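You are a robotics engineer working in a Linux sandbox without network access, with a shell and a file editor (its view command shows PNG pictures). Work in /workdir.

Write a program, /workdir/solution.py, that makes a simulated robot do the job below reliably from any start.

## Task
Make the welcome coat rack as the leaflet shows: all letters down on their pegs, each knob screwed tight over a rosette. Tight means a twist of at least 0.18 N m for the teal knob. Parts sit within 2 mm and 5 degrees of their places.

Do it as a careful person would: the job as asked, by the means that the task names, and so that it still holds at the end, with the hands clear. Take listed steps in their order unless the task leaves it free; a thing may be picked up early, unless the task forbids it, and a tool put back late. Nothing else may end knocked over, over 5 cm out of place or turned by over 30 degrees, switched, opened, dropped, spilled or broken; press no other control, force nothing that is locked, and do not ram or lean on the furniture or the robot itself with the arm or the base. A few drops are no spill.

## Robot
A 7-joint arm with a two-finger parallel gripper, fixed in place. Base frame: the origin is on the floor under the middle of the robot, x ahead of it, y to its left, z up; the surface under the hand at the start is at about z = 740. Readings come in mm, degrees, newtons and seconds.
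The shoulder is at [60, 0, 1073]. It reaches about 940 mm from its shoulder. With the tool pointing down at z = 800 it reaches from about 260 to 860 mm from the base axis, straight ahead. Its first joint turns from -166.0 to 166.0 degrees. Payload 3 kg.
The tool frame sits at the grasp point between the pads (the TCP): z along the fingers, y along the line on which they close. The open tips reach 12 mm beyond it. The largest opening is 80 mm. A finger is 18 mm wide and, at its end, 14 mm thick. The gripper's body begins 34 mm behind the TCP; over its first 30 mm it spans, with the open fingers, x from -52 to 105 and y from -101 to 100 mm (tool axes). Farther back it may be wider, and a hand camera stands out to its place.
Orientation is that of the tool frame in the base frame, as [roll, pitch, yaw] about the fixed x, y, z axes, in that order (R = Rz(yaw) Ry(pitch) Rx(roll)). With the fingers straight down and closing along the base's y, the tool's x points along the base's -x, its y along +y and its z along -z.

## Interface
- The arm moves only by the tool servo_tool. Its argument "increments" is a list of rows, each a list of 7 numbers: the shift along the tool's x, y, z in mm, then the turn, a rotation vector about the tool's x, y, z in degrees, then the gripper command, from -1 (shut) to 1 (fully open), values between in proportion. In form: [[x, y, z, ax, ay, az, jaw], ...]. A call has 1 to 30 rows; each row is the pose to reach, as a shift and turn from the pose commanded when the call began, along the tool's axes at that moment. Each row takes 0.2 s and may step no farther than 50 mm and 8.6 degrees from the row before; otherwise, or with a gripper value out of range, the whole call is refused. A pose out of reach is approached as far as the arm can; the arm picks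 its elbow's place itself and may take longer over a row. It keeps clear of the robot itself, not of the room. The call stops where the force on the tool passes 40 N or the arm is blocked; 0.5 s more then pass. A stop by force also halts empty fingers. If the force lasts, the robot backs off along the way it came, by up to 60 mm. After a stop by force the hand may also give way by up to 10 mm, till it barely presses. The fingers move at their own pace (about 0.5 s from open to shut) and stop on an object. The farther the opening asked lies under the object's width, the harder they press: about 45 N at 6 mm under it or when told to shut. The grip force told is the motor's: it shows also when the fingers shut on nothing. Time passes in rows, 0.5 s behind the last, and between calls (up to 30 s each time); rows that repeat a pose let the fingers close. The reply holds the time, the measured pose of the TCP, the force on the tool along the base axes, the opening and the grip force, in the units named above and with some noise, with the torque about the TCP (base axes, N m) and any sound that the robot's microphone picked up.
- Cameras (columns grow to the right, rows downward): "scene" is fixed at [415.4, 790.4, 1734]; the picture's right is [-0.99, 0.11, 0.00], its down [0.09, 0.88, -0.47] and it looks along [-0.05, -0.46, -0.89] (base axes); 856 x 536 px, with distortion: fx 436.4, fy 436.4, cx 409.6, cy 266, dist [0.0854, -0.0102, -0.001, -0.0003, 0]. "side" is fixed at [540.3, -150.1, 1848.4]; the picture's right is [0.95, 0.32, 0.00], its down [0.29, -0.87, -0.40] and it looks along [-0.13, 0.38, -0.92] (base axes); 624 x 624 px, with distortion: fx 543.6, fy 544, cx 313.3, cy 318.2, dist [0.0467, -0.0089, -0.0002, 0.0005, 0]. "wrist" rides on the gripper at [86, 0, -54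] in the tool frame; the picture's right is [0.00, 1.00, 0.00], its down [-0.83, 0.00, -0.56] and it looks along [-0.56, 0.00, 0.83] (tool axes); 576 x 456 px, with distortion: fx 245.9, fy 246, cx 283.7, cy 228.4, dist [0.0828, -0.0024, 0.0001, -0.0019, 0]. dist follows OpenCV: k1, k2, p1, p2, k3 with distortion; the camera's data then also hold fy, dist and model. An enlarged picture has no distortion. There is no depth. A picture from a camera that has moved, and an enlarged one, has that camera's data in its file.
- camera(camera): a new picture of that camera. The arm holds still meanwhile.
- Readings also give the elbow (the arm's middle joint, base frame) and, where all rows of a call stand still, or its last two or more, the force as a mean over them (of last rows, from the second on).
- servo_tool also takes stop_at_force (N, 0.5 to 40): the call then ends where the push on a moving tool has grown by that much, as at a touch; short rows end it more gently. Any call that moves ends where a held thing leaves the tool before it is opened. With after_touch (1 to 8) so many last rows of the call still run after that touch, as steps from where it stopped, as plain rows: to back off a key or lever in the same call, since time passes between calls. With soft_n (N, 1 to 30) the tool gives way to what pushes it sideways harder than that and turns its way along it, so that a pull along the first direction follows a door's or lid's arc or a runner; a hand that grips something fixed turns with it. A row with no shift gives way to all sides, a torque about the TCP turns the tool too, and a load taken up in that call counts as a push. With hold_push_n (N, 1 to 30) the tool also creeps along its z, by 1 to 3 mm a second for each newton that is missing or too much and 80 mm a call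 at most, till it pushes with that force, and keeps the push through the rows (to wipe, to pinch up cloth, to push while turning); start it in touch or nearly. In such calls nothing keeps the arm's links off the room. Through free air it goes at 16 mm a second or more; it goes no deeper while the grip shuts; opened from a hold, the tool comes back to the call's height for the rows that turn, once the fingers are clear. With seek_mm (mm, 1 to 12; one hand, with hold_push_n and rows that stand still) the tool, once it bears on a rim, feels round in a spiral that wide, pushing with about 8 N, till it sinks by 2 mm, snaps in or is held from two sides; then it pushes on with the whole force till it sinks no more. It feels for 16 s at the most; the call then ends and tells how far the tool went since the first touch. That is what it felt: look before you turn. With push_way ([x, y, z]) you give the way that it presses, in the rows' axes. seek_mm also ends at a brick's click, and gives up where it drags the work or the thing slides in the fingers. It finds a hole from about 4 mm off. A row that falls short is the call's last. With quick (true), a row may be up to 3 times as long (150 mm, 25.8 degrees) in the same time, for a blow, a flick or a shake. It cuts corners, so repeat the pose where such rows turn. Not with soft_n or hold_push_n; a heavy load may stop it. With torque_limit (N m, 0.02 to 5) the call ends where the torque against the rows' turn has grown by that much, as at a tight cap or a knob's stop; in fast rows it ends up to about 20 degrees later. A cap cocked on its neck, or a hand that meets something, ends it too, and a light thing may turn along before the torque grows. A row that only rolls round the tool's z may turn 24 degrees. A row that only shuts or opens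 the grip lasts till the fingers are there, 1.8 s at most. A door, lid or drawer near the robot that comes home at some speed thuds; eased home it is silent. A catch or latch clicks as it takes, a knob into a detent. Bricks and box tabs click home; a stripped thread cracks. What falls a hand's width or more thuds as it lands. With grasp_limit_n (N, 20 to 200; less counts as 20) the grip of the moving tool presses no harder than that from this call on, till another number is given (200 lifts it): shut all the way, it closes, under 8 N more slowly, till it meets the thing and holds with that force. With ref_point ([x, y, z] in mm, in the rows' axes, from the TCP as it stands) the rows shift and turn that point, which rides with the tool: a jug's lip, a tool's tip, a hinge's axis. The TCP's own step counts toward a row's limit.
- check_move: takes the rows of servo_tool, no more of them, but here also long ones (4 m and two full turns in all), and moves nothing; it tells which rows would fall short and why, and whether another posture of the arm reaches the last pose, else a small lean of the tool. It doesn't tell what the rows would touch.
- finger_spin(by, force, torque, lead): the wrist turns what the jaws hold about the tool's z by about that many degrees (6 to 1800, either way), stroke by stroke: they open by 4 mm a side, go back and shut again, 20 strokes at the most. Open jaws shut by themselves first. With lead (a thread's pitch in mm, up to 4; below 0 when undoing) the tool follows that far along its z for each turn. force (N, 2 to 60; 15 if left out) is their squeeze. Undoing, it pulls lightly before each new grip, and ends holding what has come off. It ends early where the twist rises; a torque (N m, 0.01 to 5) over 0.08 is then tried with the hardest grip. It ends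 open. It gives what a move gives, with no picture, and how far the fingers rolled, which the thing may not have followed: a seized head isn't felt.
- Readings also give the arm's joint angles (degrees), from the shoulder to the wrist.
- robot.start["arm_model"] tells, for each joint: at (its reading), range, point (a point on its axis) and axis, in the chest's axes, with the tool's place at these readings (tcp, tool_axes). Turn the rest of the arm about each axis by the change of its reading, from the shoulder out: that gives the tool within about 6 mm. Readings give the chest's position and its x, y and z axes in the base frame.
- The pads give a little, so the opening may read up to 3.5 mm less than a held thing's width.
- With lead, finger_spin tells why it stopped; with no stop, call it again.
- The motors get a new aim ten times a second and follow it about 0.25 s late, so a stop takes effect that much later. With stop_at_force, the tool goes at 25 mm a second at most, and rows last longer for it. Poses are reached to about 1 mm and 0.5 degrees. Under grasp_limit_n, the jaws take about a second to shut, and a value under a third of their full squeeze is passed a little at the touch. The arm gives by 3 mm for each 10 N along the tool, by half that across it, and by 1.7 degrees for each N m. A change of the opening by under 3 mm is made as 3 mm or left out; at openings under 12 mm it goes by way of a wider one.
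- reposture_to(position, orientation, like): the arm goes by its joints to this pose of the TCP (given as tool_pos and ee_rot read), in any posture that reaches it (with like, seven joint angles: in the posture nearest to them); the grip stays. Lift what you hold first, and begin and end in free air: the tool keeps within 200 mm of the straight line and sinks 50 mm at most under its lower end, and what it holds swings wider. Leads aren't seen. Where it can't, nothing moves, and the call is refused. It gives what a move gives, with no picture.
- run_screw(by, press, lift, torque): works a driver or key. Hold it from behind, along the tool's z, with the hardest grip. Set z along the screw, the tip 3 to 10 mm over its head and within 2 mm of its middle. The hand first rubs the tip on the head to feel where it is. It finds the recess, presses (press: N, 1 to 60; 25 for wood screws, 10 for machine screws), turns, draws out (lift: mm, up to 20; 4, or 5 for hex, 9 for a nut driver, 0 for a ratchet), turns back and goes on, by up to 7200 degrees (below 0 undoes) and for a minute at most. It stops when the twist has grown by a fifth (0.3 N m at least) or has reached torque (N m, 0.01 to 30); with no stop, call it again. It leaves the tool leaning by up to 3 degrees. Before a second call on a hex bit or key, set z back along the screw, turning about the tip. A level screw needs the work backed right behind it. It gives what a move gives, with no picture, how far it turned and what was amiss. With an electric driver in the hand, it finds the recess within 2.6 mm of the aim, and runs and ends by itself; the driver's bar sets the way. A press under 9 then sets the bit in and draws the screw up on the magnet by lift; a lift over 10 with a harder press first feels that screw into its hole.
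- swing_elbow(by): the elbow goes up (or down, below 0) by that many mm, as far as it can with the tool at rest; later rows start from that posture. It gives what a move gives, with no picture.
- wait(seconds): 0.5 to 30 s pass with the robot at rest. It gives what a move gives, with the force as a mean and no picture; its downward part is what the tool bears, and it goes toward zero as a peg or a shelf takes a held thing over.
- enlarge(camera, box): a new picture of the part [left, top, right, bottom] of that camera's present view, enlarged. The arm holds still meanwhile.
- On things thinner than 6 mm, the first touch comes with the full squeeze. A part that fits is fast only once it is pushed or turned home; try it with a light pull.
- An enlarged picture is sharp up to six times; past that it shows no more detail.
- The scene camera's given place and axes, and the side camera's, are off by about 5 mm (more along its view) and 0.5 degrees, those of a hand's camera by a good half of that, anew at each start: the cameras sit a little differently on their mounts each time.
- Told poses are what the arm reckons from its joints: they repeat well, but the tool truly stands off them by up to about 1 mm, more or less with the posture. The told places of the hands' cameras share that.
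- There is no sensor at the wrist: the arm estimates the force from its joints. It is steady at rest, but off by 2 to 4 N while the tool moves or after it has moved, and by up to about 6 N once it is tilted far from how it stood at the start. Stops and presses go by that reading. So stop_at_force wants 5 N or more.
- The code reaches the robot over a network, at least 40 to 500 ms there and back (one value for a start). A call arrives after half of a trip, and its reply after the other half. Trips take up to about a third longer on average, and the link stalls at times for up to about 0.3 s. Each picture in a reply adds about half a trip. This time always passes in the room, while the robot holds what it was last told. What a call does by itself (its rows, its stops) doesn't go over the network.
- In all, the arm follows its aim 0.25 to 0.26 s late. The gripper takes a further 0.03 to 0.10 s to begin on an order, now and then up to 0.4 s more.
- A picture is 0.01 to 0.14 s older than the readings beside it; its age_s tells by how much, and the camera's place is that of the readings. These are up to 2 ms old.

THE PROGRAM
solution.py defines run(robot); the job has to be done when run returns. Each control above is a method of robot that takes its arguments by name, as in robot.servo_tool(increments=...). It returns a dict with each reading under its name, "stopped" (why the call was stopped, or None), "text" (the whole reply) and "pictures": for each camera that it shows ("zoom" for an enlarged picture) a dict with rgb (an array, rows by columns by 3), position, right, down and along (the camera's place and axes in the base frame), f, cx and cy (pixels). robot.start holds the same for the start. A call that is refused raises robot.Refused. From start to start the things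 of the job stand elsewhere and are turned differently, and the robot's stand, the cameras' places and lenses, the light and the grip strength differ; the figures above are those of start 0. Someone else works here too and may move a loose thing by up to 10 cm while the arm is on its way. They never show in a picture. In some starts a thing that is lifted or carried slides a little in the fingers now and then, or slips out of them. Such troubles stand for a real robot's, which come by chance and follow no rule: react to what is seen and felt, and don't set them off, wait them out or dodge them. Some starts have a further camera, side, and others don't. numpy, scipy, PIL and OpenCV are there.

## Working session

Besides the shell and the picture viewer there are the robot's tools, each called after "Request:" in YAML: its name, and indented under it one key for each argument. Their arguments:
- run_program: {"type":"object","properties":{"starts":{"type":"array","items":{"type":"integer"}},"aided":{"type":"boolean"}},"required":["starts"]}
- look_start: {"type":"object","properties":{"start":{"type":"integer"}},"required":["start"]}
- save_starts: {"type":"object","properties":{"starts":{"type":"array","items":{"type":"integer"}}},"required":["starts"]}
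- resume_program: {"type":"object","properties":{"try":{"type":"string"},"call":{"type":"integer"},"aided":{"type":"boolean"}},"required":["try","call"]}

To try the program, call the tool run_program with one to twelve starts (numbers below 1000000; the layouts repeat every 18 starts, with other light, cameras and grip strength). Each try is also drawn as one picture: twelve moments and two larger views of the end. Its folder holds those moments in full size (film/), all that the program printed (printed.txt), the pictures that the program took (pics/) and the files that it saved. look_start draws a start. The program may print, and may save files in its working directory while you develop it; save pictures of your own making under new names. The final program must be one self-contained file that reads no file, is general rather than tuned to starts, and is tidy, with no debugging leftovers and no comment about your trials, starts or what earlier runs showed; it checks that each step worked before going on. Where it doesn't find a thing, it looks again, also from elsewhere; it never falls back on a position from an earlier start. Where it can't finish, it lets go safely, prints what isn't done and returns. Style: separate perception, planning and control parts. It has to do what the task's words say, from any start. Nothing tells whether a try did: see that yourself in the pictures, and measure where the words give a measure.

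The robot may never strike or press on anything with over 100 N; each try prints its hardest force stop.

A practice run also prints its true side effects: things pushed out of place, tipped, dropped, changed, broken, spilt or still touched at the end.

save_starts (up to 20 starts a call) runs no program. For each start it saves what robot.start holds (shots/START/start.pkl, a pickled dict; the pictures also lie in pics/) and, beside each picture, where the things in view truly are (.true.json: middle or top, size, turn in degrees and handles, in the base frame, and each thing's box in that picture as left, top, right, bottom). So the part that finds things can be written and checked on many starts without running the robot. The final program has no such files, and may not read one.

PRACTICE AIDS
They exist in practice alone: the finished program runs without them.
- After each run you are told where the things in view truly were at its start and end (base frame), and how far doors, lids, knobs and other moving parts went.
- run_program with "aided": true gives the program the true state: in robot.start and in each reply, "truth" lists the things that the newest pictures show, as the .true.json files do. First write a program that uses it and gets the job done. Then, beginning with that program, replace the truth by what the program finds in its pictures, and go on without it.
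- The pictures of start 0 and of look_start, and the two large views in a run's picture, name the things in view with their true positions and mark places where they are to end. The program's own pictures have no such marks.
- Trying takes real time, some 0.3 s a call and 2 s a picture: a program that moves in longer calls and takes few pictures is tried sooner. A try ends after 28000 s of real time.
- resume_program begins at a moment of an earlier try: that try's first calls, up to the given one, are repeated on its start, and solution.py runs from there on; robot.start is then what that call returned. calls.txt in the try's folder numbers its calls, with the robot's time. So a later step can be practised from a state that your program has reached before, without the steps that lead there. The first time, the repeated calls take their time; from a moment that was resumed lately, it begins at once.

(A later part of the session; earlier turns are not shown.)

```bash
cd /workdir && cat src/f_job.py
```

```text
# ======================================================================================
# The job
# ======================================================================================

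SURVEY_HEIGHT = 1045.0
PARK_HEIGHT = 900.0
LEAST_SUPPORT = 0.55
SURE_SUPPORT = 0.62

# Places in the plank's frame from which the hand camera looks at the table: a round, and a second one.
TABLE_VIEWPOINTS = [[(-300, -120), (-300, 70), (-20, 50), (240, 50), (240, -120)],
                    [(300, -40), (120, -150), (-160, -150), (-380, -30), (-200, 150)]]
# The same for the plank, as x, y, z, yaw and pitch of the hand.
PLANK_VIEWPOINTS = [(0, -20, 178, -90, 10), (0, -45, 88, -90, 28), (-110, -20, 98, 0, 0), (110, -20, 98, 180, 0)]


class Pilot:
    """Takes the hand about the bench, clear of all that is known to stand there."""

    def __init__(self, arm, bench):
        self.arm, self.bench = arm, bench

    def travel(self, pose):
        if self.arm.wound_up or self.arm.pose[2, 3] > SURVEY_HEIGHT - 20:
            self.park(to_stance(pose)[3])
        self.follow_route(pose)

    def park(self, roll):
        """Brings the hand over the hub at that roll, with the elbow straight up."""
        def over_hub(angle):
            return to_pose(np.r_[self.bench.hub[:2], PARK_HEIGHT, np.clip(angle, 75, 375), 0, 0])

        if self.arm.pose[2, 3] < SURVEY_HEIGHT - 20:
            self.follow_route(over_hub(self.arm.stance[3]))
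        self.arm.swing_to(over_hub(roll))

    def follow_route(self, pose):
        arm = self.arm
        opening, pace = (arm.gap + 2, 22.0) if arm.load else (arm.opening, 40.0)
        arm.move_through(plan_route(self.bench, arm.stance, pose, opening, arm.load), pace)


class Scout:
    """Looks at the work place and keeps the bench up to date."""

    def __init__(self, pilot):
        self.pilot, self.arm, self.bench = pilot, pilot.arm, pilot.bench

    def look_down(self, point):
        """A view from high over a point, or from as near to it as the arm gets."""
        outward = heading(point - SHOULDER)
        pose = hand_pose([*point[:2], SURVEY_HEIGHT], outward + 180)
        while spare_reach(pose) < 25:
            far = level_distance(pose, make_pose(SHOULDER)) > 2 * NEAREST_REACH
            pose = shifted(pose, turn([0, 0, outward]) @ [-10 if far else 10, 0, 0])
        self.arm.swing_to(pose)
        view = self.arm.look()
        if self.arm.load:
            view.screens.append(self.arm.load.solid.at(self.arm.pose).grown(3))
        return view

    def locate_plank(self):
        """Finds the plank, and returns the view that shows it."""
        start = self.arm.pose[:3, 3]
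        for bearing in (0, 30, -30):
            if bearing or self.bench.plank is None:
                aside = SHOULDER + 380 * turn([0, 0, heading(start - SHOULDER) + bearing])[:, 0]
                rough = find_plank([self.look_down(aside), self.arm.look("scene")], start, 1700, SHOULDER)
            else:
                rough = self.bench.plank
            if rough is None:
                continue
            view = self.look_down(apply(rough, [-20, -130, 0]))
            rough = find_plank([view], rough[:3, 3], 900, SHOULDER)
            if rough is not None and self.refit_plank(view, rough, 5.0):
                return view
        raise Setback("the plank can't be found")

    def refit_plank(self, view, guess, doubt, screens=()):
        """Fits the plank about doubt mm from the guess; tells whether it is there."""
        spread = np.array([doubt, doubt, 1.5, 0.2, 0.2, doubt / 5])
        rack = Rack([seat for seat in self.bench.seats if seat.filled])
        fit = fit_shape([view], rack, guess, spread, screens=screens)
        if fit.support > LEAST_SUPPORT:
            self.bench.plank = fit.pose
        return fit.support > LEAST_SUPPORT

    def plank_views(self):
        for x, y, z, yaw, pitch in PLANK_VIEWPOINTS:
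            self.arm.move(self.bench.plank @ hand_pose([x, y, z], yaw, pitch))
            yield self.arm.look()

    def calibrate(self):
        """Finds how the camera sits on the hand, from how the plank looks from several sides."""
        self.locate_plank()
        views = list(self.plank_views())
        fits = [fit_shape([view], PLANK, self.bench.plank, np.array([3, 3, 2, 0.3, 0.3, 0.6])) for view in views]
        if min(fit.support for fit in fits) < LEAST_SUPPORT:
            raise Setback("the plank is not where it was")
        correction, self.bench.plank = mount_correction(views, fits)
        self.arm.mount = nudged(self.arm.mount, correction)

    def survey(self, lead=None):
        """Finds the plank, the table, the leaflet and the parts that are still to be fitted. lead is a
        point near which a part may have fallen."""
        bench, views = self.bench, [self.locate_plank()]
        for viewpoints in TABLE_VIEWPOINTS:
            views += [self.look_down(apply(bench.plank, [x, y, 0])) for x, y in viewpoints]
            bench.table = bench.table or find_table(views, bench.plank)
            bench.leaflet = find_leaflet(views, bench.plank)
            if bench.leaflet is None:
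                continue
            bench.loose = []
            bench.loose = find_parts(views, bench.table, bench.fixtures(), self.missing_kinds())
            if not self.arm.load:
                self.find_strays(views, lead)
            if not self.missing_kinds():
                return
        if bench.leaflet is None:
            raise Setback("the leaflet can't be found")

    def missing_kinds(self):
        wanted = collections.Counter(seat.kind for seat in self.bench.seats if not seat.filled)
        known = collections.Counter(part.kind for part in [*self.bench.loose, self.arm.load] if part)
        return list((wanted - known).elements())

    def find_strays(self, views, lead):
        """Looks from close by at the parts that may be leaning, and for those that are missing: where
        the views show their colour, and at the lead."""
        bench = self.bench
        for part in bench.crowded_parts():
            self.examine(part)
        for kind in self.missing_kinds():
            known = [LEAFLET.at(bench.leaflet), *bench.seated_solids(), *bench.loose_solids()]
            places = stray_places(views, bench.table, kind, known)
            for point in places[:1] + ([] if lead is None else [lead]) + places[1:2]:
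                part = Part(kind, make_pose(point))
                if self.examine(part):
                    bench.loose.append(part)
                    break

    def examine(self, part):
        """Finds from several sides how a part truly lies; tells whether it is anywhere near."""
        bench, views = self.bench, []
        self.arm.opening = 80.0
        for pose in viewpoints(bench, part.middle, self.arm.stance[3]):
            self.pilot.travel(pose)
            views.append(self.arm.look())
        fit = fit_stray(views, part.kind, part.middle, bench.fixtures() + bench.loose_solids(but=part))
        if found := fit.support > LEAST_SUPPORT and fit.edge_count > 150:
            part.pose = fit.pose
        return found

    def sight(self, part, doubt=3.0):
        """Finds a loose part exactly, from close by; tells whether it lies as was thought."""
        screens = self.bench.fixtures() + self.bench.loose_solids(but=part)
        fit = fit_lying(self.arm.look(), part.kind, part.pose, doubt, screens)
        if fit.support > SURE_SUPPORT:
            part.pose = nearest_twin(part.kind, fit.pose, part.pose)
        return fit.support > SURE_SUPPORT

    def sight_load(self, view):
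        """Finds how the load sits in the fingers."""
        load, tool = self.arm.load, self.arm.pose
        for slip in (1, 3):
            spread = slip * np.array([2, 0.5, 2, 0.5, 4, 0.5])
            fit = fit_shape([view], SHAPES[load.kind], tool @ load.pose, spread, tool)
            if fit.support > LEAST_SUPPORT:
                load.pose = invert(tool) @ fit.pose
                return
        raise Setback(f"the {load.kind} has slipped in the fingers")

    def align(self):
        """Finds both the load and the plank under it in one picture."""
        view = self.arm.look()
        self.sight_load(view)
        if not self.refit_plank(view, self.bench.plank, 2.0, [self.arm.load.solid.at(self.arm.pose).grown(2)]):
            raise Setback("the plank is not where it was")

    def is_seated(self, seat, goal, view):
        """Whether the view shows the seat's part at its goal, a pose in the plank's frame."""
        place, screens = self.bench.plank @ goal, self.bench.seated_solids(beside=seat)
        fit = fit_shape([view], SHAPES[seat.kind], place, np.array([1, 1, 1.5, 0.5, 0.5, 0.5]), screens=screens)
        miss = step_between(place, fit.pose)
        return fit.support > LEAST_SUPPORT and np.linalg.norm(miss[:3]) < 2 and np.abs(miss[3:]).max() < 5


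TOUCH = 10.0
TIGHT_TWISTS = (0.26, 0.26, 0.26, 0.26, 0.26, 0.21)


class Job:
    """Fills the seats one after the other."""

    def __init__(self, robot):
        self.arm, self.bench = Arm(robot), Bench()
        self.pilot = Pilot(self.arm, self.bench)
        self.scout = Scout(self.pilot)
        self.grip = None
        self.taken_from = None
        self.trouble_spot = None

    def assemble(self):
        self.prepare()
        for seat in self.bench.seats:
            self.fill(seat)

    def prepare(self):
        for tries_left in (2, 1, 0):
            try:
                self.arm.rise(SURVEY_HEIGHT - self.arm.pose[2, 3])
                self.scout.calibrate()
                self.scout.survey()
                return
            except Setback:
                if not tries_left:
                    raise

    def fill(self, seat):
        planner, setback, idle_rounds = Planner(self.bench, seat), None, 0
        for _ in range(14):
            idle_rounds += 1
            try:
                if setback:
                    self.recover(planner)
                    setback = None
                transfer = self.approach(planner)
                planner.tried_poses.append(transfer.pick_pose)
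                idle_rounds = 0
                self.carry_out(transfer)
            except Setback as trouble:
                setback = trouble
            if seat.filled:
                return
            if idle_rounds == 4:
                break
        raise setback or Setback(f"the {seat.kind} stays out of reach")

    def recover(self, planner):
        """Backs off, lays down what is still in the hand, and looks at everything anew."""
        self.back_off()
        with contextlib.suppress(Setback):
            self.put_back(planner)
        self.back_off()
        self.pilot.park(180)
        self.scout.survey(self.trouble_spot)
        self.put_back(planner)

    def back_off(self):
        """Goes up out of the work; fingers that have no proper hold open first."""
        arm = self.arm
        if arm.load and not self.grip.fits(arm.gap):
            arm.load = None
        if arm.pose[2, 3] < PARK_HEIGHT - 50:
            self.trouble_spot = arm.pose[:3, 3]
        if not arm.load and self.grip and arm.opening < self.grip.opening:
            self.let_go()
        if arm.pose[2, 3] < self.bench.plank[2, 3] + LOOK_HEIGHT:
            arm.rise(LOOK_HEIGHT)

    def put_back(self, planner):
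        if not self.arm.load:
            return
        transfer = planner.put_down(Part(self.arm.load.kind, self.taken_from), [(0.0, self.grip)])
        if transfer is None:
            raise Setback("there is no free spot on the table")
        self.lay_down(transfer)

    def approach(self, planner):
        """Brings the open hand over the next part to move, and returns the transfer for it."""
        bench, examined = self.bench, None
        for _ in range(5):
            transfer = planner.plan(self.arm.stance[3])
            if transfer is None:
                raise Setback(f"no {planner.seat.kind} is within reach")
            part, planned = transfer.part, transfer.pick_pose
            self.arm.opening = transfer.grip.opening
            self.pilot.travel(backed_off(planned, LOOK_HEIGHT))
            if part is examined or self.scout.sight(part):
                cost = awkwardness(bench.obstacles(but=part), transfer.pick_pose, transfer.grip.opening, -0.7)
                if cost < math.inf and np.abs(step_between(planned, transfer.pick_pose)).max() < 10:
                    return transfer
            elif self.scout.examine(part):
                examined = part
            else:
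                raise Setback(f"the {part.kind} is not where it was")
        raise Setback(f"the {planner.seat.kind} can't be made out")

    def carry_out(self, transfer):
        self.grip = transfer.grip
        if transfer.grip.hooks:
            self.draw_nearer(transfer)
            return
        self.reach_down(transfer.pick_pose)
        self.take(transfer.part)
        if transfer.seat:
            self.seat_load(transfer.seat, invert(self.bench.plank) @ transfer.goal)
        else:
            self.lift()
            self.lay_down(transfer)

    def reach_down(self, pose):
        self.arm.move(backed_off(pose, 30), 12.0)
        self.arm.feel_toward(pose, 4.0, TOUCH)
        if self.arm.height_over(pose) > 2:
            raise Setback("the fingers met something on their way down")

    def draw_nearer(self, transfer):
        """Presses a fingertip's corner lightly into a hollow of the part, and drags it along."""
        arm, part, hook = self.arm, transfer.part, transfer.pick_pose
        self.reach_down(shifted(hook, 6 * UP))
        arm.settle(shifted(hook, 6 * UP))
        arm.feel_toward(shifted(hook, -7 * UP), 1.2, 0.6 * TOUCH)
        start, stroke = shifted(arm.pose, -1.5 * UP), transfer.goal[:3, 3] - part.pose[:3, 3]
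        arm.follow([shifted(start, share * stroke) for share in np.linspace(0, 1, 20)], stop_at_force=2 * TOUCH)
        part.pose = shifted(part.pose, (arm.pose - start)[:3, 3] * [1, 1, 0])
        arm.rise(LOOK_HEIGHT)
        self.scout.sight(part, 6.0)

    def take(self, part):
        arm = self.arm
        arm.set_opening(0)
        self.check_grip(part.kind)
        self.bench.loose.remove(part)
        self.taken_from = part.pose
        arm.load = Part(part.kind, invert(arm.pose) @ part.pose)

    def lift(self):
        self.arm.rise(LOOK_HEIGHT)
        self.check_grip(self.arm.load.kind)

    def check_grip(self, kind):
        if not self.grip.fits(self.arm.gap):
            raise Setback(f"the fingers have no proper hold of the {kind}")

    def let_go(self):
        self.arm.set_opening(self.grip.opening)
        self.arm.load = None

    def lay_down(self, transfer):
        arm, kind = self.arm, self.arm.load.kind
        self.pilot.travel(shifted(transfer.goal @ self.grip.pose, LOOK_HEIGHT * UP))
        self.check_grip(kind)
        with contextlib.suppress(Setback):
            self.scout.sight_load(arm.look())
        target = transfer.goal @ invert(arm.load.pose)
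        arm.move(shifted(target, LOOK_HEIGHT * UP), 12.0)
        arm.feel_toward(shifted(target, 4 * UP), 4.0, TOUCH)
        if arm.height_over(target) < 6:
            arm.feel_toward(shifted(target, -2 * UP), 1.2, TOUCH)
        if arm.height_over(target) > 12:
            raise Setback(f"the {kind} met something on its way down")
        self.bench.loose.append(Part(kind, transfer.goal))
        self.let_go()
        arm.rise(LOOK_HEIGHT)

    def seat_load(self, seat, goal):
        """Puts the load on its pins; goal is its pose there, in the plank's frame."""
        arm = self.arm
        on_thread = seat.kind == "knob" and level_distance(self.taken_from, self.bench.seat_pose(seat)) < 2.5
        if not on_thread:
            self.lift()
            self.thread_on(seat, goal)
        if seat.kind == "knob":
            self.screw_tight(seat)
        self.let_go()
        arm.rise(LOOK_HEIGHT)
        view = arm.look()
        self.scout.refit_plank(view, self.bench.plank, 2.0, [SHAPES[seat.kind].solid.at(self.bench.plank @ goal)])
        seat.filled = self.scout.is_seated(seat, goal, view)
        if not seat.filled:
            raise Setback(f"the {seat.kind} is not down in its place")

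    def thread_on(self, seat, goal):
        """Lowers the load over its pins as far as it goes without turning."""
        arm, bench = self.arm, self.bench
        tips = (STUD if seat.kind in ROUND_KINDS else PEG)[-1][1] - seat.place[2]
        rest = THREAD_LENGTH if seat.kind == "knob" else 0.0
        hover = tips + (20 if seat.kind in ROUND_KINDS else 8)
        for _ in range(3):
            self.pilot.travel(shifted(bench.plank @ goal @ invert(arm.load.pose), hover * UP))
            self.check_grip(seat.kind)
            self.scout.align()
            target = bench.plank @ goal @ invert(arm.load.pose)
            if awkwardness(bench.obstacles(), shifted(target, (rest + 1) * UP), self.grip.opening, -2) == math.inf:
                raise Setback(f"the {seat.kind} has slipped in the fingers")
            arm.settle(shifted(target, (tips + 2.5) * UP))
            arm.feel_toward(shifted(target, (rest - 6) * UP), 1.2, TOUCH)
            if rest + 1.2 < arm.height_over(target) < tips + 1.5:
                arm.seek_hole()
            self.check_grip(seat.kind)
            if -3 < arm.height_over(target) - rest < 1.5:
                return
            arm.rise(hover - arm.height_over(target))
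        raise Setback(f"the {seat.kind} does not go on")

    def screw_tight(self, seat):
        arm = self.arm
        for twist in TIGHT_TWISTS:
            if arm.spin(720, twist) and arm.spin(90, twist):
                return
            centre = (self.bench.seat_pose(seat) @ self.grip.pose)[:3, 3]
            arm.settle(hand_pose(centre + THREAD_LENGTH / 3 * UP, heading(arm.pose[:3, 0])))
        raise Setback("the knob does not get tight")

    def withdraw(self):
        """Lets go of what the hand still holds, at a safe place, and takes the hand clear."""
        arm = self.arm
        if self.bench.leaflet is None:
            return
        with contextlib.suppress(Setback):
            self.back_off()
            self.put_back(Planner(self.bench, None))
        with contextlib.suppress(Setback):
            if arm.load:
                arm.feel_toward(shifted(arm.pose, (TABLE_HEIGHT - arm.pose[2, 3]) * UP), 4.0, TOUCH)
                self.let_go()
                arm.rise(LOOK_HEIGHT)
            self.pilot.park(180)


def run(robot):
    job = Job(robot)
    try:
        job.assemble()
    except (Setback, ArithmeticError, ValueError) as trouble:
        print(f"Stopped: {trouble}.")
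    job.withdraw()
    missing = [seat.kind for seat in job.bench.seats if not seat.filled]
    print("Not fitted: " + ", ".join(missing) if missing else "The coat rack is finished.")
```

```bash
cd /workdir && cat src/a_geometry.py src/e_control.py
```

```text
"""Assembles the WELCOME coat rack: letters on their pegs, then rosettes, then knobs.

The file has five parts: geometry, shapes, perception, planning and control, and ends with the job
itself. Lengths are in mm, angles in degrees, and poses are 4 x 4 matrices in the base frame.
"""
import collections
import contextlib
import functools
import itertools
import math
from dataclasses import dataclass, field

import cv2
import numpy as np
from scipy.ndimage import gaussian_filter1d, map_coordinates
from scipy.optimize import least_squares
from scipy.spatial import ConvexHull
from scipy.spatial.transform import Rotation


# ======================================================================================
# Geometry
# ======================================================================================

UP = np.array([0.0, 0.0, 1.0])


def turn(rotvec):
    return Rotation.from_rotvec(np.asarray(rotvec, float), degrees=True).as_matrix()


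def turn_vector(rotation):
    return Rotation.from_matrix(rotation).as_rotvec(degrees=True)


def make_pose(position, rotation=None):
    pose = np.eye(4)
    pose[:3, 3] = position
    if rotation is not None:
        pose[:3, :3] = rotation
    return pose


def level_pose(x, y, z, yaw=0.0):
    return make_pose([x, y, z], turn([0, 0, yaw]))


def shifted(pose, shift):
    """The pose moved along the base axes."""
    return make_pose(pose[:3, 3] + shift, pose[:3, :3])


def nudged(pose, step):
    """The pose shifted along (step[:3]) and turned about (step[3:]) its own axes."""
    return pose @ make_pose(step[:3], turn(step[3:]))


def step_between(start, end):
    """The step by which nudged() takes start to end."""
    change = invert(start) @ end
    return np.r_[change[:3, 3], turn_vector(change[:3, :3])]


def invert(pose):
    return make_pose(-pose[:3, :3].T @ pose[:3, 3], pose[:3, :3].T)


def apply(pose, points):
    return np.asarray(points, float) @ pose[:3, :3].T + pose[:3, 3]


def unit(vectors):
    return vectors / np.maximum(np.linalg.norm(vectors, axis=-1, keepdims=True), 1e-9)


def heading(vector):
    return math.degrees(math.atan2(vector[1], vector[0]))


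def yaw_of(rotation):
    """The turn about the upright that is left of a rotation once its tilt is taken out."""
    return heading([rotation[0, 0] + rotation[1, 1], rotation[1, 0] - rotation[0, 1]])


def angle_between(a, b):
    return math.degrees(math.acos(np.clip(unit(a) @ unit(b), -1, 1)))


def level_distance(a, b):
    return float(np.linalg.norm(a[:2, 3] - b[:2, 3]))


def at_height(points, z):
    return np.c_[points, np.full(len(points), float(z))]


def arc(rx, ry, start=0.0, end=360.0, count=48, centre=(0.0, 0.0)):
    angles = np.radians(np.linspace(start, end, count, endpoint=abs(end - start) < 360))
    return np.c_[rx * np.cos(angles), ry * np.sin(angles)] + centre


def box_corners(xs, ys, zs):
    return np.array(list(itertools.product(xs, ys, zs)), float)


def along_loop(corners, spacing):
    """Evenly spaced places on a closed polygon, each as (side number, share of that side)."""
    lengths = np.linalg.norm(np.roll(corners, -1, axis=0) - corners, axis=1)
    ends = np.r_[0, np.cumsum(lengths)]
    places = np.arange(spacing / 2, ends[-1], spacing)
    side = np.searchsorted(ends, places, side="right") - 1
    return side, ((places - ends[side]) / lengths[side])[:, None]


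def loop_points(corners, spacing):
    """Evenly spaced points of a closed polygon, with its direction at each."""
    side, share = along_loop(corners, spacing)
    steps = (np.roll(corners, -1, axis=0) - corners)[side]
    return corners[side] + share * steps, unit(steps)


def revolved(profile, count, centre=(0.0, 0.0)):
    """Points of the surface that a list of (radius, height) sweeps about an upright axis."""
    return np.vstack([at_height(arc(r, r, count=count, centre=centre), z) for r, z in profile])


@dataclass
class Solid:
    """A convex body: its corners, the planes that bound it, and a margin all round."""
    corners: np.ndarray
    planes: np.ndarray
    margin: float = 0.0

    @classmethod
    def around(cls, points):
        hull = ConvexHull(points)
        return cls(hull.points[hull.vertices], np.unique(hull.equations.round(4), axis=0))

    def at(self, pose):
        return Solid(apply(pose, self.corners), self.planes @ invert(pose), self.margin)

    def grown(self, margin):
        return Solid(self.corners, self.planes, self.margin + margin)

    def heights(self, points):
        return points @ self.planes[:, :3].T + self.planes[:, 3] - self.margin

    def distance(self, points):
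        """A lower bound of each point's distance from the body; negative inside it."""
        return self.heights(points).max(axis=-1)

    def hides(self, points, eye):
        """For each point, whether the body lies between it and the eye."""
        near, far = self.heights(points), self.heights(eye)
        with np.errstate(divide="ignore", invalid="ignore"):
            crossing = near / (near - far)
        enter = np.where(near > 0, np.where(far > 0, np.inf, crossing), 0).max(axis=1)
        leave = np.where((near <= 0) & (far > 0), crossing, 1).min(axis=1)
        return enter < leave


class Cluster:
    """Several solids, stacked so that distances to them are quick to find."""

    def __init__(self, solids):
        self.corners = np.vstack([solid.corners for solid in solids])
        self.planes = np.vstack([solid.planes for solid in solids])
        self.margins = np.array([solid.margin for solid in solids])
        self.first_corners = np.cumsum([0] + [len(solid.corners) for solid in solids[:-1]])
        self.first_planes = np.cumsum([0] + [len(solid.planes) for solid in solids[:-1]])

    def separations(self, other, pose):
        heights = apply(pose, other.corners) @ self.planes[:, :3].T + self.planes[:, 3]
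        return np.maximum.reduceat(np.minimum.reduceat(heights, other.first_corners), self.first_planes, 1)

    def clearance(self, other, pose):
        """A lower bound of the distance to another cluster that stands at this pose."""
        gaps = np.maximum(self.separations(other, pose), other.separations(self, invert(pose)).T)
        return float((gaps - self.margins - other.margins[:, None]).min())


# ======================================================================================
# Control: the arm, the fingers and the hand camera
# ======================================================================================

class Setback(Exception):
    """A step did not work."""


class Arm:
    """The robot, moved by poses in the base frame. load is the part it holds, in the tool frame."""

    def __init__(self, robot):
        self.robot = robot
        self.opening = 80.0
        self.load = None
        self.note(robot.start)
        self.mount = invert(self.pose) @ told_pose(robot.start["pictures"]["wrist"])

    def note(self, reply):
        """Keeps a reply's readings and returns why its call stopped, if it did."""
        self.pose = make_pose(reply["tool_pos"], Rotation.from_euler("xyz", reply["ee_rot"], True).as_matrix())
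        joints = reply["joint angles"]
        self.stance = to_stance(self.pose, 180 - joints[6] - joints[4] * math.cos(math.radians(joints[5])))
        self.wound_up = abs(joints[2]) > 45 or abs(joints[4]) > 90
        self.gap = reply["finger_gap"]
        return reply["stopped"]

    def order(self, control, **arguments):
        try:
            return self.note(control(**arguments))
        except self.robot.Refused as refusal:
            raise Setback(f"the robot refused a move: {refusal}") from refusal

    def follow(self, poses, **options):
        for first in range(0, len(poses), 30):
            rows = [[*step_between(self.pose, pose).tolist(), self.opening / 40 - 1]
                    for pose in poses[first:first + 30]]
            stopped = self.order(self.robot.servo_tool, increments=rows, **options)
            if stopped:
                return stopped
        return None

    def move_through(self, stances, pace=40.0):
        """Goes through free air from stance to stance, coming to rest at each."""
        for stance in stances:
            goal = to_pose(stance)
            for _ in range(2):
                if stopped := self.follow(glide(self.stance, stance, pace) + [goal]):
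                    raise Setback(stopped)
                if self.is_at(goal):
                    break
            else:
                raise Setback("the arm fell short of a pose")

    def move(self, pose, pace=40.0):
        self.move_through([stance_from(self.stance, pose)], pace)

    def swing_to(self, pose):
        """Goes through wide free air by the joints, to the posture that has the elbow straight up."""
        like = [heading(pose[:3, 3] - SHOULDER), 0, 0, 130, 0, 50, 180 - to_stance(pose)[3]]
        angles = Rotation.from_matrix(pose[:3, :3]).as_euler("xyz", True)
        with contextlib.suppress(self.robot.Refused):
            self.note(self.robot.reposture_to(position=pose[:3, 3].tolist(), orientation=angles.tolist(), like=like))
        if not self.is_at(pose):
            self.move(pose)

    def rise(self, height):
        self.move(backed_off(self.pose, height), 12.0)

    def settle(self, pose):
        """Reaches a pose closely; a small step away and back overcomes the joints' friction."""
        self.move(pose, 8.0)
        for _ in range(3):
            if level_distance(self.pose, pose) < 0.3:
                break
            self.follow([shifted(pose, 2 * UP), pose, pose])

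    def feel_toward(self, pose, pace, force):
        """Goes toward a pose till it gets there or feels that force."""
        self.follow(glide(self.stance, stance_from(self.stance, pose), pace) + [pose], stop_at_force=force)

    def seek_hole(self):
        """Feels round for the way in, from where the load bears on its pins, and pushes it home."""
        self.follow([self.pose] * 5, hold_push_n=15, seek_mm=4)

    def is_at(self, pose):
        return np.abs(step_between(self.pose, pose)).max() < 3

    def height_over(self, pose):
        return self.pose[2, 3] - pose[2, 3]

    def set_opening(self, opening):
        self.opening = opening
        self.follow([self.pose] * 3)

    def spin(self, angle, twist):
        """Turns a knob clockwise, stroke by stroke; tells whether it resisted with that twist."""
        self.load = None
        stopped = self.order(self.robot.finger_spin, by=angle, lead=THREAD_PITCH, torque=twist)
        self.opening = self.gap
        if stopped and "twist" not in stopped:
            raise Setback(stopped)
        return bool(stopped)

    def look(self, camera="wrist"):
        picture = self.robot.camera(camera=camera)["pictures"][camera]
        screens = [solid.grown(1.5).at(self.pose) for solid in hand_solids(self.gap + 4.5)]
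        return View(picture, self.pose @ self.mount if camera == "wrist" else None, screens)
```

```bash
cd /workdir && cat src/b_shapes.py; cat dev/ed.py
```

```text
# ======================================================================================
# Shapes: what the kit, the leaflet and the hand look like
# ======================================================================================

class Slab:
    """Flat-topped material inside closed outlines, which have the material on their left."""

    def __init__(self, outlines, top, rounding, bottom=0.0, spacing=2.0, slack=0.25, crease=False):
        samples = [loop_points(outline, spacing) for outline in outlines]
        self.points, self.along = (np.vstack(column) for column in zip(*samples))
        self.out = self.along[:, ::-1] * [1, -1]
        self.top, self.bottom, self.rounding = top, bottom, rounding
        self.slack, self.crease = slack, crease
        self.origin = self.points.min(axis=0) - 3
        self.cells = np.zeros(self.cell(self.points.max(axis=0) + 3)[::-1], np.uint8)
        cv2.fillPoly(self.cells, [self.cell(outline) for outline in outlines], 1)

    def cell(self, points):
        return np.round(2 * (points - self.origin)).astype(np.int32)

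    def covers(self, points):
        cells = np.clip(self.cell(points), 0, np.array(self.cells.shape[::-1]) - 1)
        return self.cells[cells[..., 1], cells[..., 0]] > 0

    def mirrored(self, points):
        return points * [1, 1, -1] + (self.bottom + self.top) * UP

    def edges(self, eye):
        """Points and directions of the edges that an eye at this place sees."""
        if 2 * eye[2] < self.bottom + self.top:
            points, along = self.edges(self.mirrored(eye))
            return self.mirrored(points), along
        sight = eye - at_height(self.points, self.top)
        lean = np.arctan2(-(sight[:, :2] * self.out).sum(axis=1), sight[:, 2])
        facing = lean < 0
        rim = np.where(facing, math.pi / 4, lean)
        upper = np.c_[self.points + self.out * self.rounding * (np.cos(rim)[:, None] - 1),
                      self.top + self.rounding * (np.sin(rim) - 1)]
        lower = at_height(self.points, self.bottom)
        rise = (eye - lower)[:, :2] * (self.top - self.bottom) / (eye[2] - self.bottom)
        shaded = self.covers(self.points + self.out + rise * np.linspace(0, 1.1, 6)[:, None, None])
        see_upper = ~facing | (self.crease & (lean < -0.3))
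        see_lower = facing & ~shaded.any(axis=0)
        along = at_height(self.along, 0)
        return (np.vstack([upper[see_upper], lower[see_lower]]),
                np.vstack([along[see_upper], along[see_lower]]))


class Turned:
    """A convex solid of revolution, seen by its silhouette."""

    def __init__(self, profile, centre=(0.0, 0.0), spacing=2.0, slack=0.25):
        self.points = revolved(profile, 40, centre)
        self.spacing, self.slack = spacing, slack

    def edges(self, eye):
        sight = self.points - eye
        middle = sight.mean(axis=0)
        axes = np.linalg.svd(middle[None])[2]
        flat = sight @ axes[1:].T * (middle @ middle / (sight @ middle))[:, None]
        hull = cv2.convexHull(flat.astype(np.float32), returnPoints=False).ravel()
        side, share = along_loop(flat[hull], self.spacing)
        first, second = self.points[hull[side]], self.points[np.roll(hull, -1)[side]]
        return first + share * (second - first), unit(second - first)


class Line:
    """A closed level line, such as the rim of a hole, that shows from above (side 1) or below (-1)."""

    def __init__(self, corners, side=1, spacing=1.5, slack=0.25):
        self.points, self.along = loop_points(corners, spacing)
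        self.side, self.slack = side, slack

    def edges(self, eye):
        seen = self.side * (eye[2] - self.points[:, 2]) > 0
        return self.points[seen], self.along[seen]


@dataclass
class Shape:
    """A thing's edges, its convex hull and points spread through its bulk, in its own frame."""
    pieces: list
    corners: np.ndarray
    bulk: np.ndarray = None
    screens: list = field(default_factory=list)

    def __post_init__(self):
        self.solid = Solid.around(self.corners)
        self.height = self.corners[:, 2].max()
        self.middle = make_pose(self.height / 2 * UP)

    def edges(self, eye):
        found = [piece.edges(eye) for piece in self.pieces]
        points, along = (np.vstack(column) for column in zip(*found))
        slack = np.concatenate([np.full(len(f[0]), p.slack) for f, p in zip(found, self.pieces)])
        seen = np.ones(len(points), bool)
        for screen in self.screens:
            seen &= ~screen.hides(points, eye)
        return points[seen], along[seen], slack[seen]


def mirrored(right_half):
    """A whole outline from its right half, which starts and ends on the axis of symmetry."""
    half = np.array(right_half, float)
    return np.vstack([half, half[-2:0:-1] * [-1, 1]])


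def ring(radius, height, centre=(0.0, 0.0)):
    return Line(at_height(arc(radius, radius, centre=centre), height), 1 if height else -1)


LETTER_THICKNESS = 16.0
LETTER_OUTLINES = {
    "W": [mirrored([(0, -5.3), (10.0, -28), (21.2, -28), (35.8, 28), (22.1, 28), (13.8, -3.7),
                    (3.9, 18.7), (0, 18.7)])],
    "E": [np.array([(-20.6, -28), (19.5, -28), (19.5, -15.9), (-7.45, -15.9), (-7.45, -6.05),
                    (13.6, -6.05), (13.6, 6.05), (-7.45, 6.05), (-7.45, 15.9), (19.5, 15.9),
                    (19.5, 28), (-20.6, 28)])],
    "L": [np.array([(-18.8, -28), (18.25, -28), (18.25, -15.8), (-5.65, -15.8), (-5.65, 28),
                    (-18.8, 28)])],
    "C": [np.vstack([arc(25.95, 28.0, 30.8, 329.2), arc(12.95, 14.9, 331, 29)])],
    "O": [arc(27.1, 28.05), arc(13.85, 14.85)[::-1]],
    "M": [mirrored([(0, -17.5), (3.2, -17.5), (16.8, 5.0), (16.8, -28), (30.05, -28), (30.05, 28),
                    (15.1, 28), (0, 2.85)])],
}
LETTER_HOLES = {
    "W": [(-26.27, 18.5), (26.27, 18.5)],
    "E": [(-14, -21.5), (-14, 21.5)],
    "L": [(-12.25, 21.5), (11.25, -22)],
    "C": [(0, -21.5), (0, 21.5)],
    "O": [(-20.5, 0), (20.5, 0)],
    "M": [(-23.5, -21.5), (23.5, -21.5)],
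}


def letter_shape(kind):
    outlines, faces = LETTER_OUTLINES[kind], (0.0, LETTER_THICKNESS)
    slab = Slab(outlines, LETTER_THICKNESS, 0.8, crease=True)
    holes = [ring(3.08, z, centre) for centre in LETTER_HOLES[kind] for z in faces]
    hull = cv2.approxPolyDP(cv2.convexHull(outlines[0].astype(np.float32)), 0.5, True)[:, 0]
    inside = slab.points - 2 * slab.out
    return Shape([slab, *holes], np.vstack([at_height(hull, z) for z in faces]),
                 np.vstack([at_height(inside[::4], 14), at_height(inside[2::4], 2)]))


def rosette_shape():
    circle = arc(1, 1, count=144)
    scallop = circle * (1 + 0.029 * np.cos(12 * np.arctan2(circle[:, 1:], circle[:, :1])))
    creases = [Line(at_height(radius * scallop, z), spacing=3.0) for radius, z in ((21.16, 10), (17.12, 8.45))]
    holes = [ring(3.34, z) for z in (0.0, 10.0)]
    return Shape([Slab([23.7 * scallop], 8.0, 0.0, bottom=0.85, crease=True), *creases, *holes],
                 revolved([(24.4, 0), (24.4, 10)], 12), revolved([(10, 5), (21, 2), (21, 7)], 16))


KNOB_FOOT = [(10.55, 0), (8.9, 6)]
KNOB_NECK = [(8.6, 2), (8, 9), (9, 14)]
KNOB_BULB = [(8.8, 12.5), (12.9, 15.9), (17.3, 20.5), (18.05, 27.7), (15, 34), (5.35, 36.5)]


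def knob_shape():
    screens = [Solid.around(revolved(p, 12)).grown(-0.2) for p in (KNOB_NECK, KNOB_BULB)]
    rings = [ring(3.3, 0), ring(15, 34), ring(5.35, 36.5)]
    return Shape([Turned(KNOB_FOOT, spacing=1.0), Turned(KNOB_BULB, slack=0.5), *rings],
                 revolved([(11, 0), (18.7, 21), (18.7, 29), (13, 37)], 8),
                 revolved([(7, 12), (15, 21), (16, 27), (12, 33)], 12), screens)


SHAPES = {kind: letter_shape(kind) for kind in LETTER_OUTLINES}
SHAPES.update(rosette=rosette_shape(), knob=knob_shape())
ROUND_KINDS = ("rosette", "knob")
ONE_SIDED_KINDS = ("L", "rosette", "knob")
TWIN_YAWS = {"O": (0, 180), "rosette": range(0, 360, 30), "knob": range(0, 360, 30)}


def nearest_twin(kind, pose, other):
    """Of the poses in which a part looks the same as in this one, the nearest to the other."""
    twins = [pose @ level_pose(0, 0, 0, yaw) for yaw in TWIN_YAWS.get(kind, (0,))]
    return max(twins, key=lambda twin: twin[:3, 0] @ other[:3, 0])


@dataclass(eq=False)
class Part:
    kind: str
    pose: np.ndarray

    @property
    def solid(self):
        return SHAPES[self.kind].solid.at(self.pose)

    @property
    def middle(self):
        return (self.pose @ SHAPES[self.kind].middle)[:3, 3]

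    @property
    def tilt(self):
        return angle_between(self.pose[:3, 2], UP)


@dataclass(eq=False)
class Seat:
    """A place in the plank's frame (origin on its top face) and the kind of part that goes there."""
    kind: str
    place: tuple
    filled: bool = False


def leaflet_steps():
    """The seats, grouped and ordered as the steps of the leaflet."""
    word = [Seat(kind, (x, 35.0, 0.0)) for kind, x in
            zip("WELCOME", (-168.5, -103.0, -54.75, -0.5, 56.5, 123.5, 184.0))]
    studs = [(x, -41.0) for x in (-145.0, 0.0, 145.0)]
    return [word[:3], word[3:],
            [Seat("rosette", (*stud, 0.0)) for stud in studs],
            [Seat("knob", (*stud, 10.0)) for stud in studs]]


PLANK_HALF = np.array([235.0, 82.5])
PLANK_THICKNESS = 22.0
PEG = [(2.55, 0), (2.55, 13.75), (1.6, 15.3)]
STUD = [(3.1, 0), (3.1, 18.7), (2.1, 20.5)]
THREAD_PITCH = 1.0
THREAD_LENGTH = 6.1
PINS = [(PEG, np.add(seat.place[:2], hole)) for step in leaflet_steps()[:2] for seat in step
        for hole in LETTER_HOLES[seat.kind]]
PINS += [(STUD, np.array(seat.place[:2])) for seat in leaflet_steps()[2]]


def plank_shape():
    notches = [arc(18, 18, start, start - 90, 6, PLANK_HALF * corner) for start, corner in
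               ((270, (1, 1)), (360, (-1, 1)), (90, (-1, -1)), (180, (1, -1)))]
    body = Slab([np.vstack(notches) - [0, 0.3]], 0.0, 3.2, bottom=-PLANK_THICKNESS, spacing=6.0, slack=0.6)
    return Shape([body, *(Turned(profile, centre) for profile, centre in PINS)],
                 box_corners(*(PLANK_HALF[:, None] * [-1, 1]), (-PLANK_THICKNESS, 0)))


PLANK = plank_shape()
PIN_SOLIDS = [Solid.around(revolved(profile, 4, centre)) for profile, centre in PINS]


class Rack:
    """The plank with the parts that sit on it. They have some play, so their edges count for less."""

    def __init__(self, seats):
        self.members = [(SHAPES[seat.kind], np.array(seat.place)) for seat in seats]
        self.solids = [shape.solid.at(make_pose(place)) for shape, place in self.members]

    def edges(self, eye):
        found = [(None, *PLANK.edges(eye))]
        for (shape, place), solid in zip(self.members, self.solids):
            points, along, slack = (column[::3] for column in shape.edges(eye - place))
            found.append((solid, points + place, along, slack + 0.5))
        kept = []
        for own, points, along, slack in found:
            seen = np.ones(len(points), bool)
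            for solid in self.solids:
                if solid is not own:
                    seen &= ~solid.hides(points, eye)
            kept.append((points[seen], along[seen], slack[seen]))
        return tuple(np.concatenate(column) for column in zip(*kept))


LEAFLET_HALF_WIDTH = 210.0
LEAFLET = Solid.around([(x, y, z) for x in (-LEAFLET_HALF_WIDTH, LEAFLET_HALF_WIDTH)
                        for y, z in ((0, 0), (193, 0), (135, 265), (150, 265))])


FINGERTIP = 12.5
CAMERA_PLACE = (86.0, 0.0, -54.0)
HAND_BODY = Solid.around(np.vstack([box_corners((-20, 20), (-93, 93), (-34,)),
                                    box_corners((-20, 20), (-101, 101), (-48, -110))]))
HAND_FITTINGS = [
    Solid.around(box_corners((-53, -20), (-17, 17), (-45, -82))),
    Solid.around([(x, y, z) for x, z in ((20, -70), (95, -49), (110, -69), (91, -83), (20, -110))
                  for y in (-14, 14)]),
    Solid.around(box_corners((-25, 25), (-90, 0), (-110, -150))),
    Solid.around(revolved([(48, -110), (52, -280)], 8))]
WRIST = Cluster([Solid.around(box_corners((-200, -33), (-130, 65), (-150, -280)))])


def hand_solids(opening):
    """The pads and shanks of both fingers and the gripper's body, in the tool frame."""
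    half = opening / 2
    pad = box_corners((-9, 9), (half, half + 14), (-6, FINGERTIP))
    shank = np.vstack([box_corners((-9, 9), (half, half + 14), (-4,)),
                       box_corners((-11, 11), (half, half + 26), (-22, -36))])
    return [Solid.around(block * [1, side, 1]) for side in (-1, 1) for block in (pad, shank)] + [HAND_BODY]
def sub(path, old, new):
    s=open(path).read(); assert s.count(old)==1,(path,old,s.count(old)); open(path,'w').write(s.replace(old,new))
def between(path, a, b, new):
    s=open(path).read(); assert s.count(a)==1,(a,s.count(a)); i=s.index(a); j=s.index(b,i+1); open(path,'w').write(s[:i]+new+s[j:])
A,B,C,D,E,F=['/workdir/src/'+n+'.py' for n in 'a_geometry b_shapes c_perception d_planning e_control f_job'.split()]
```

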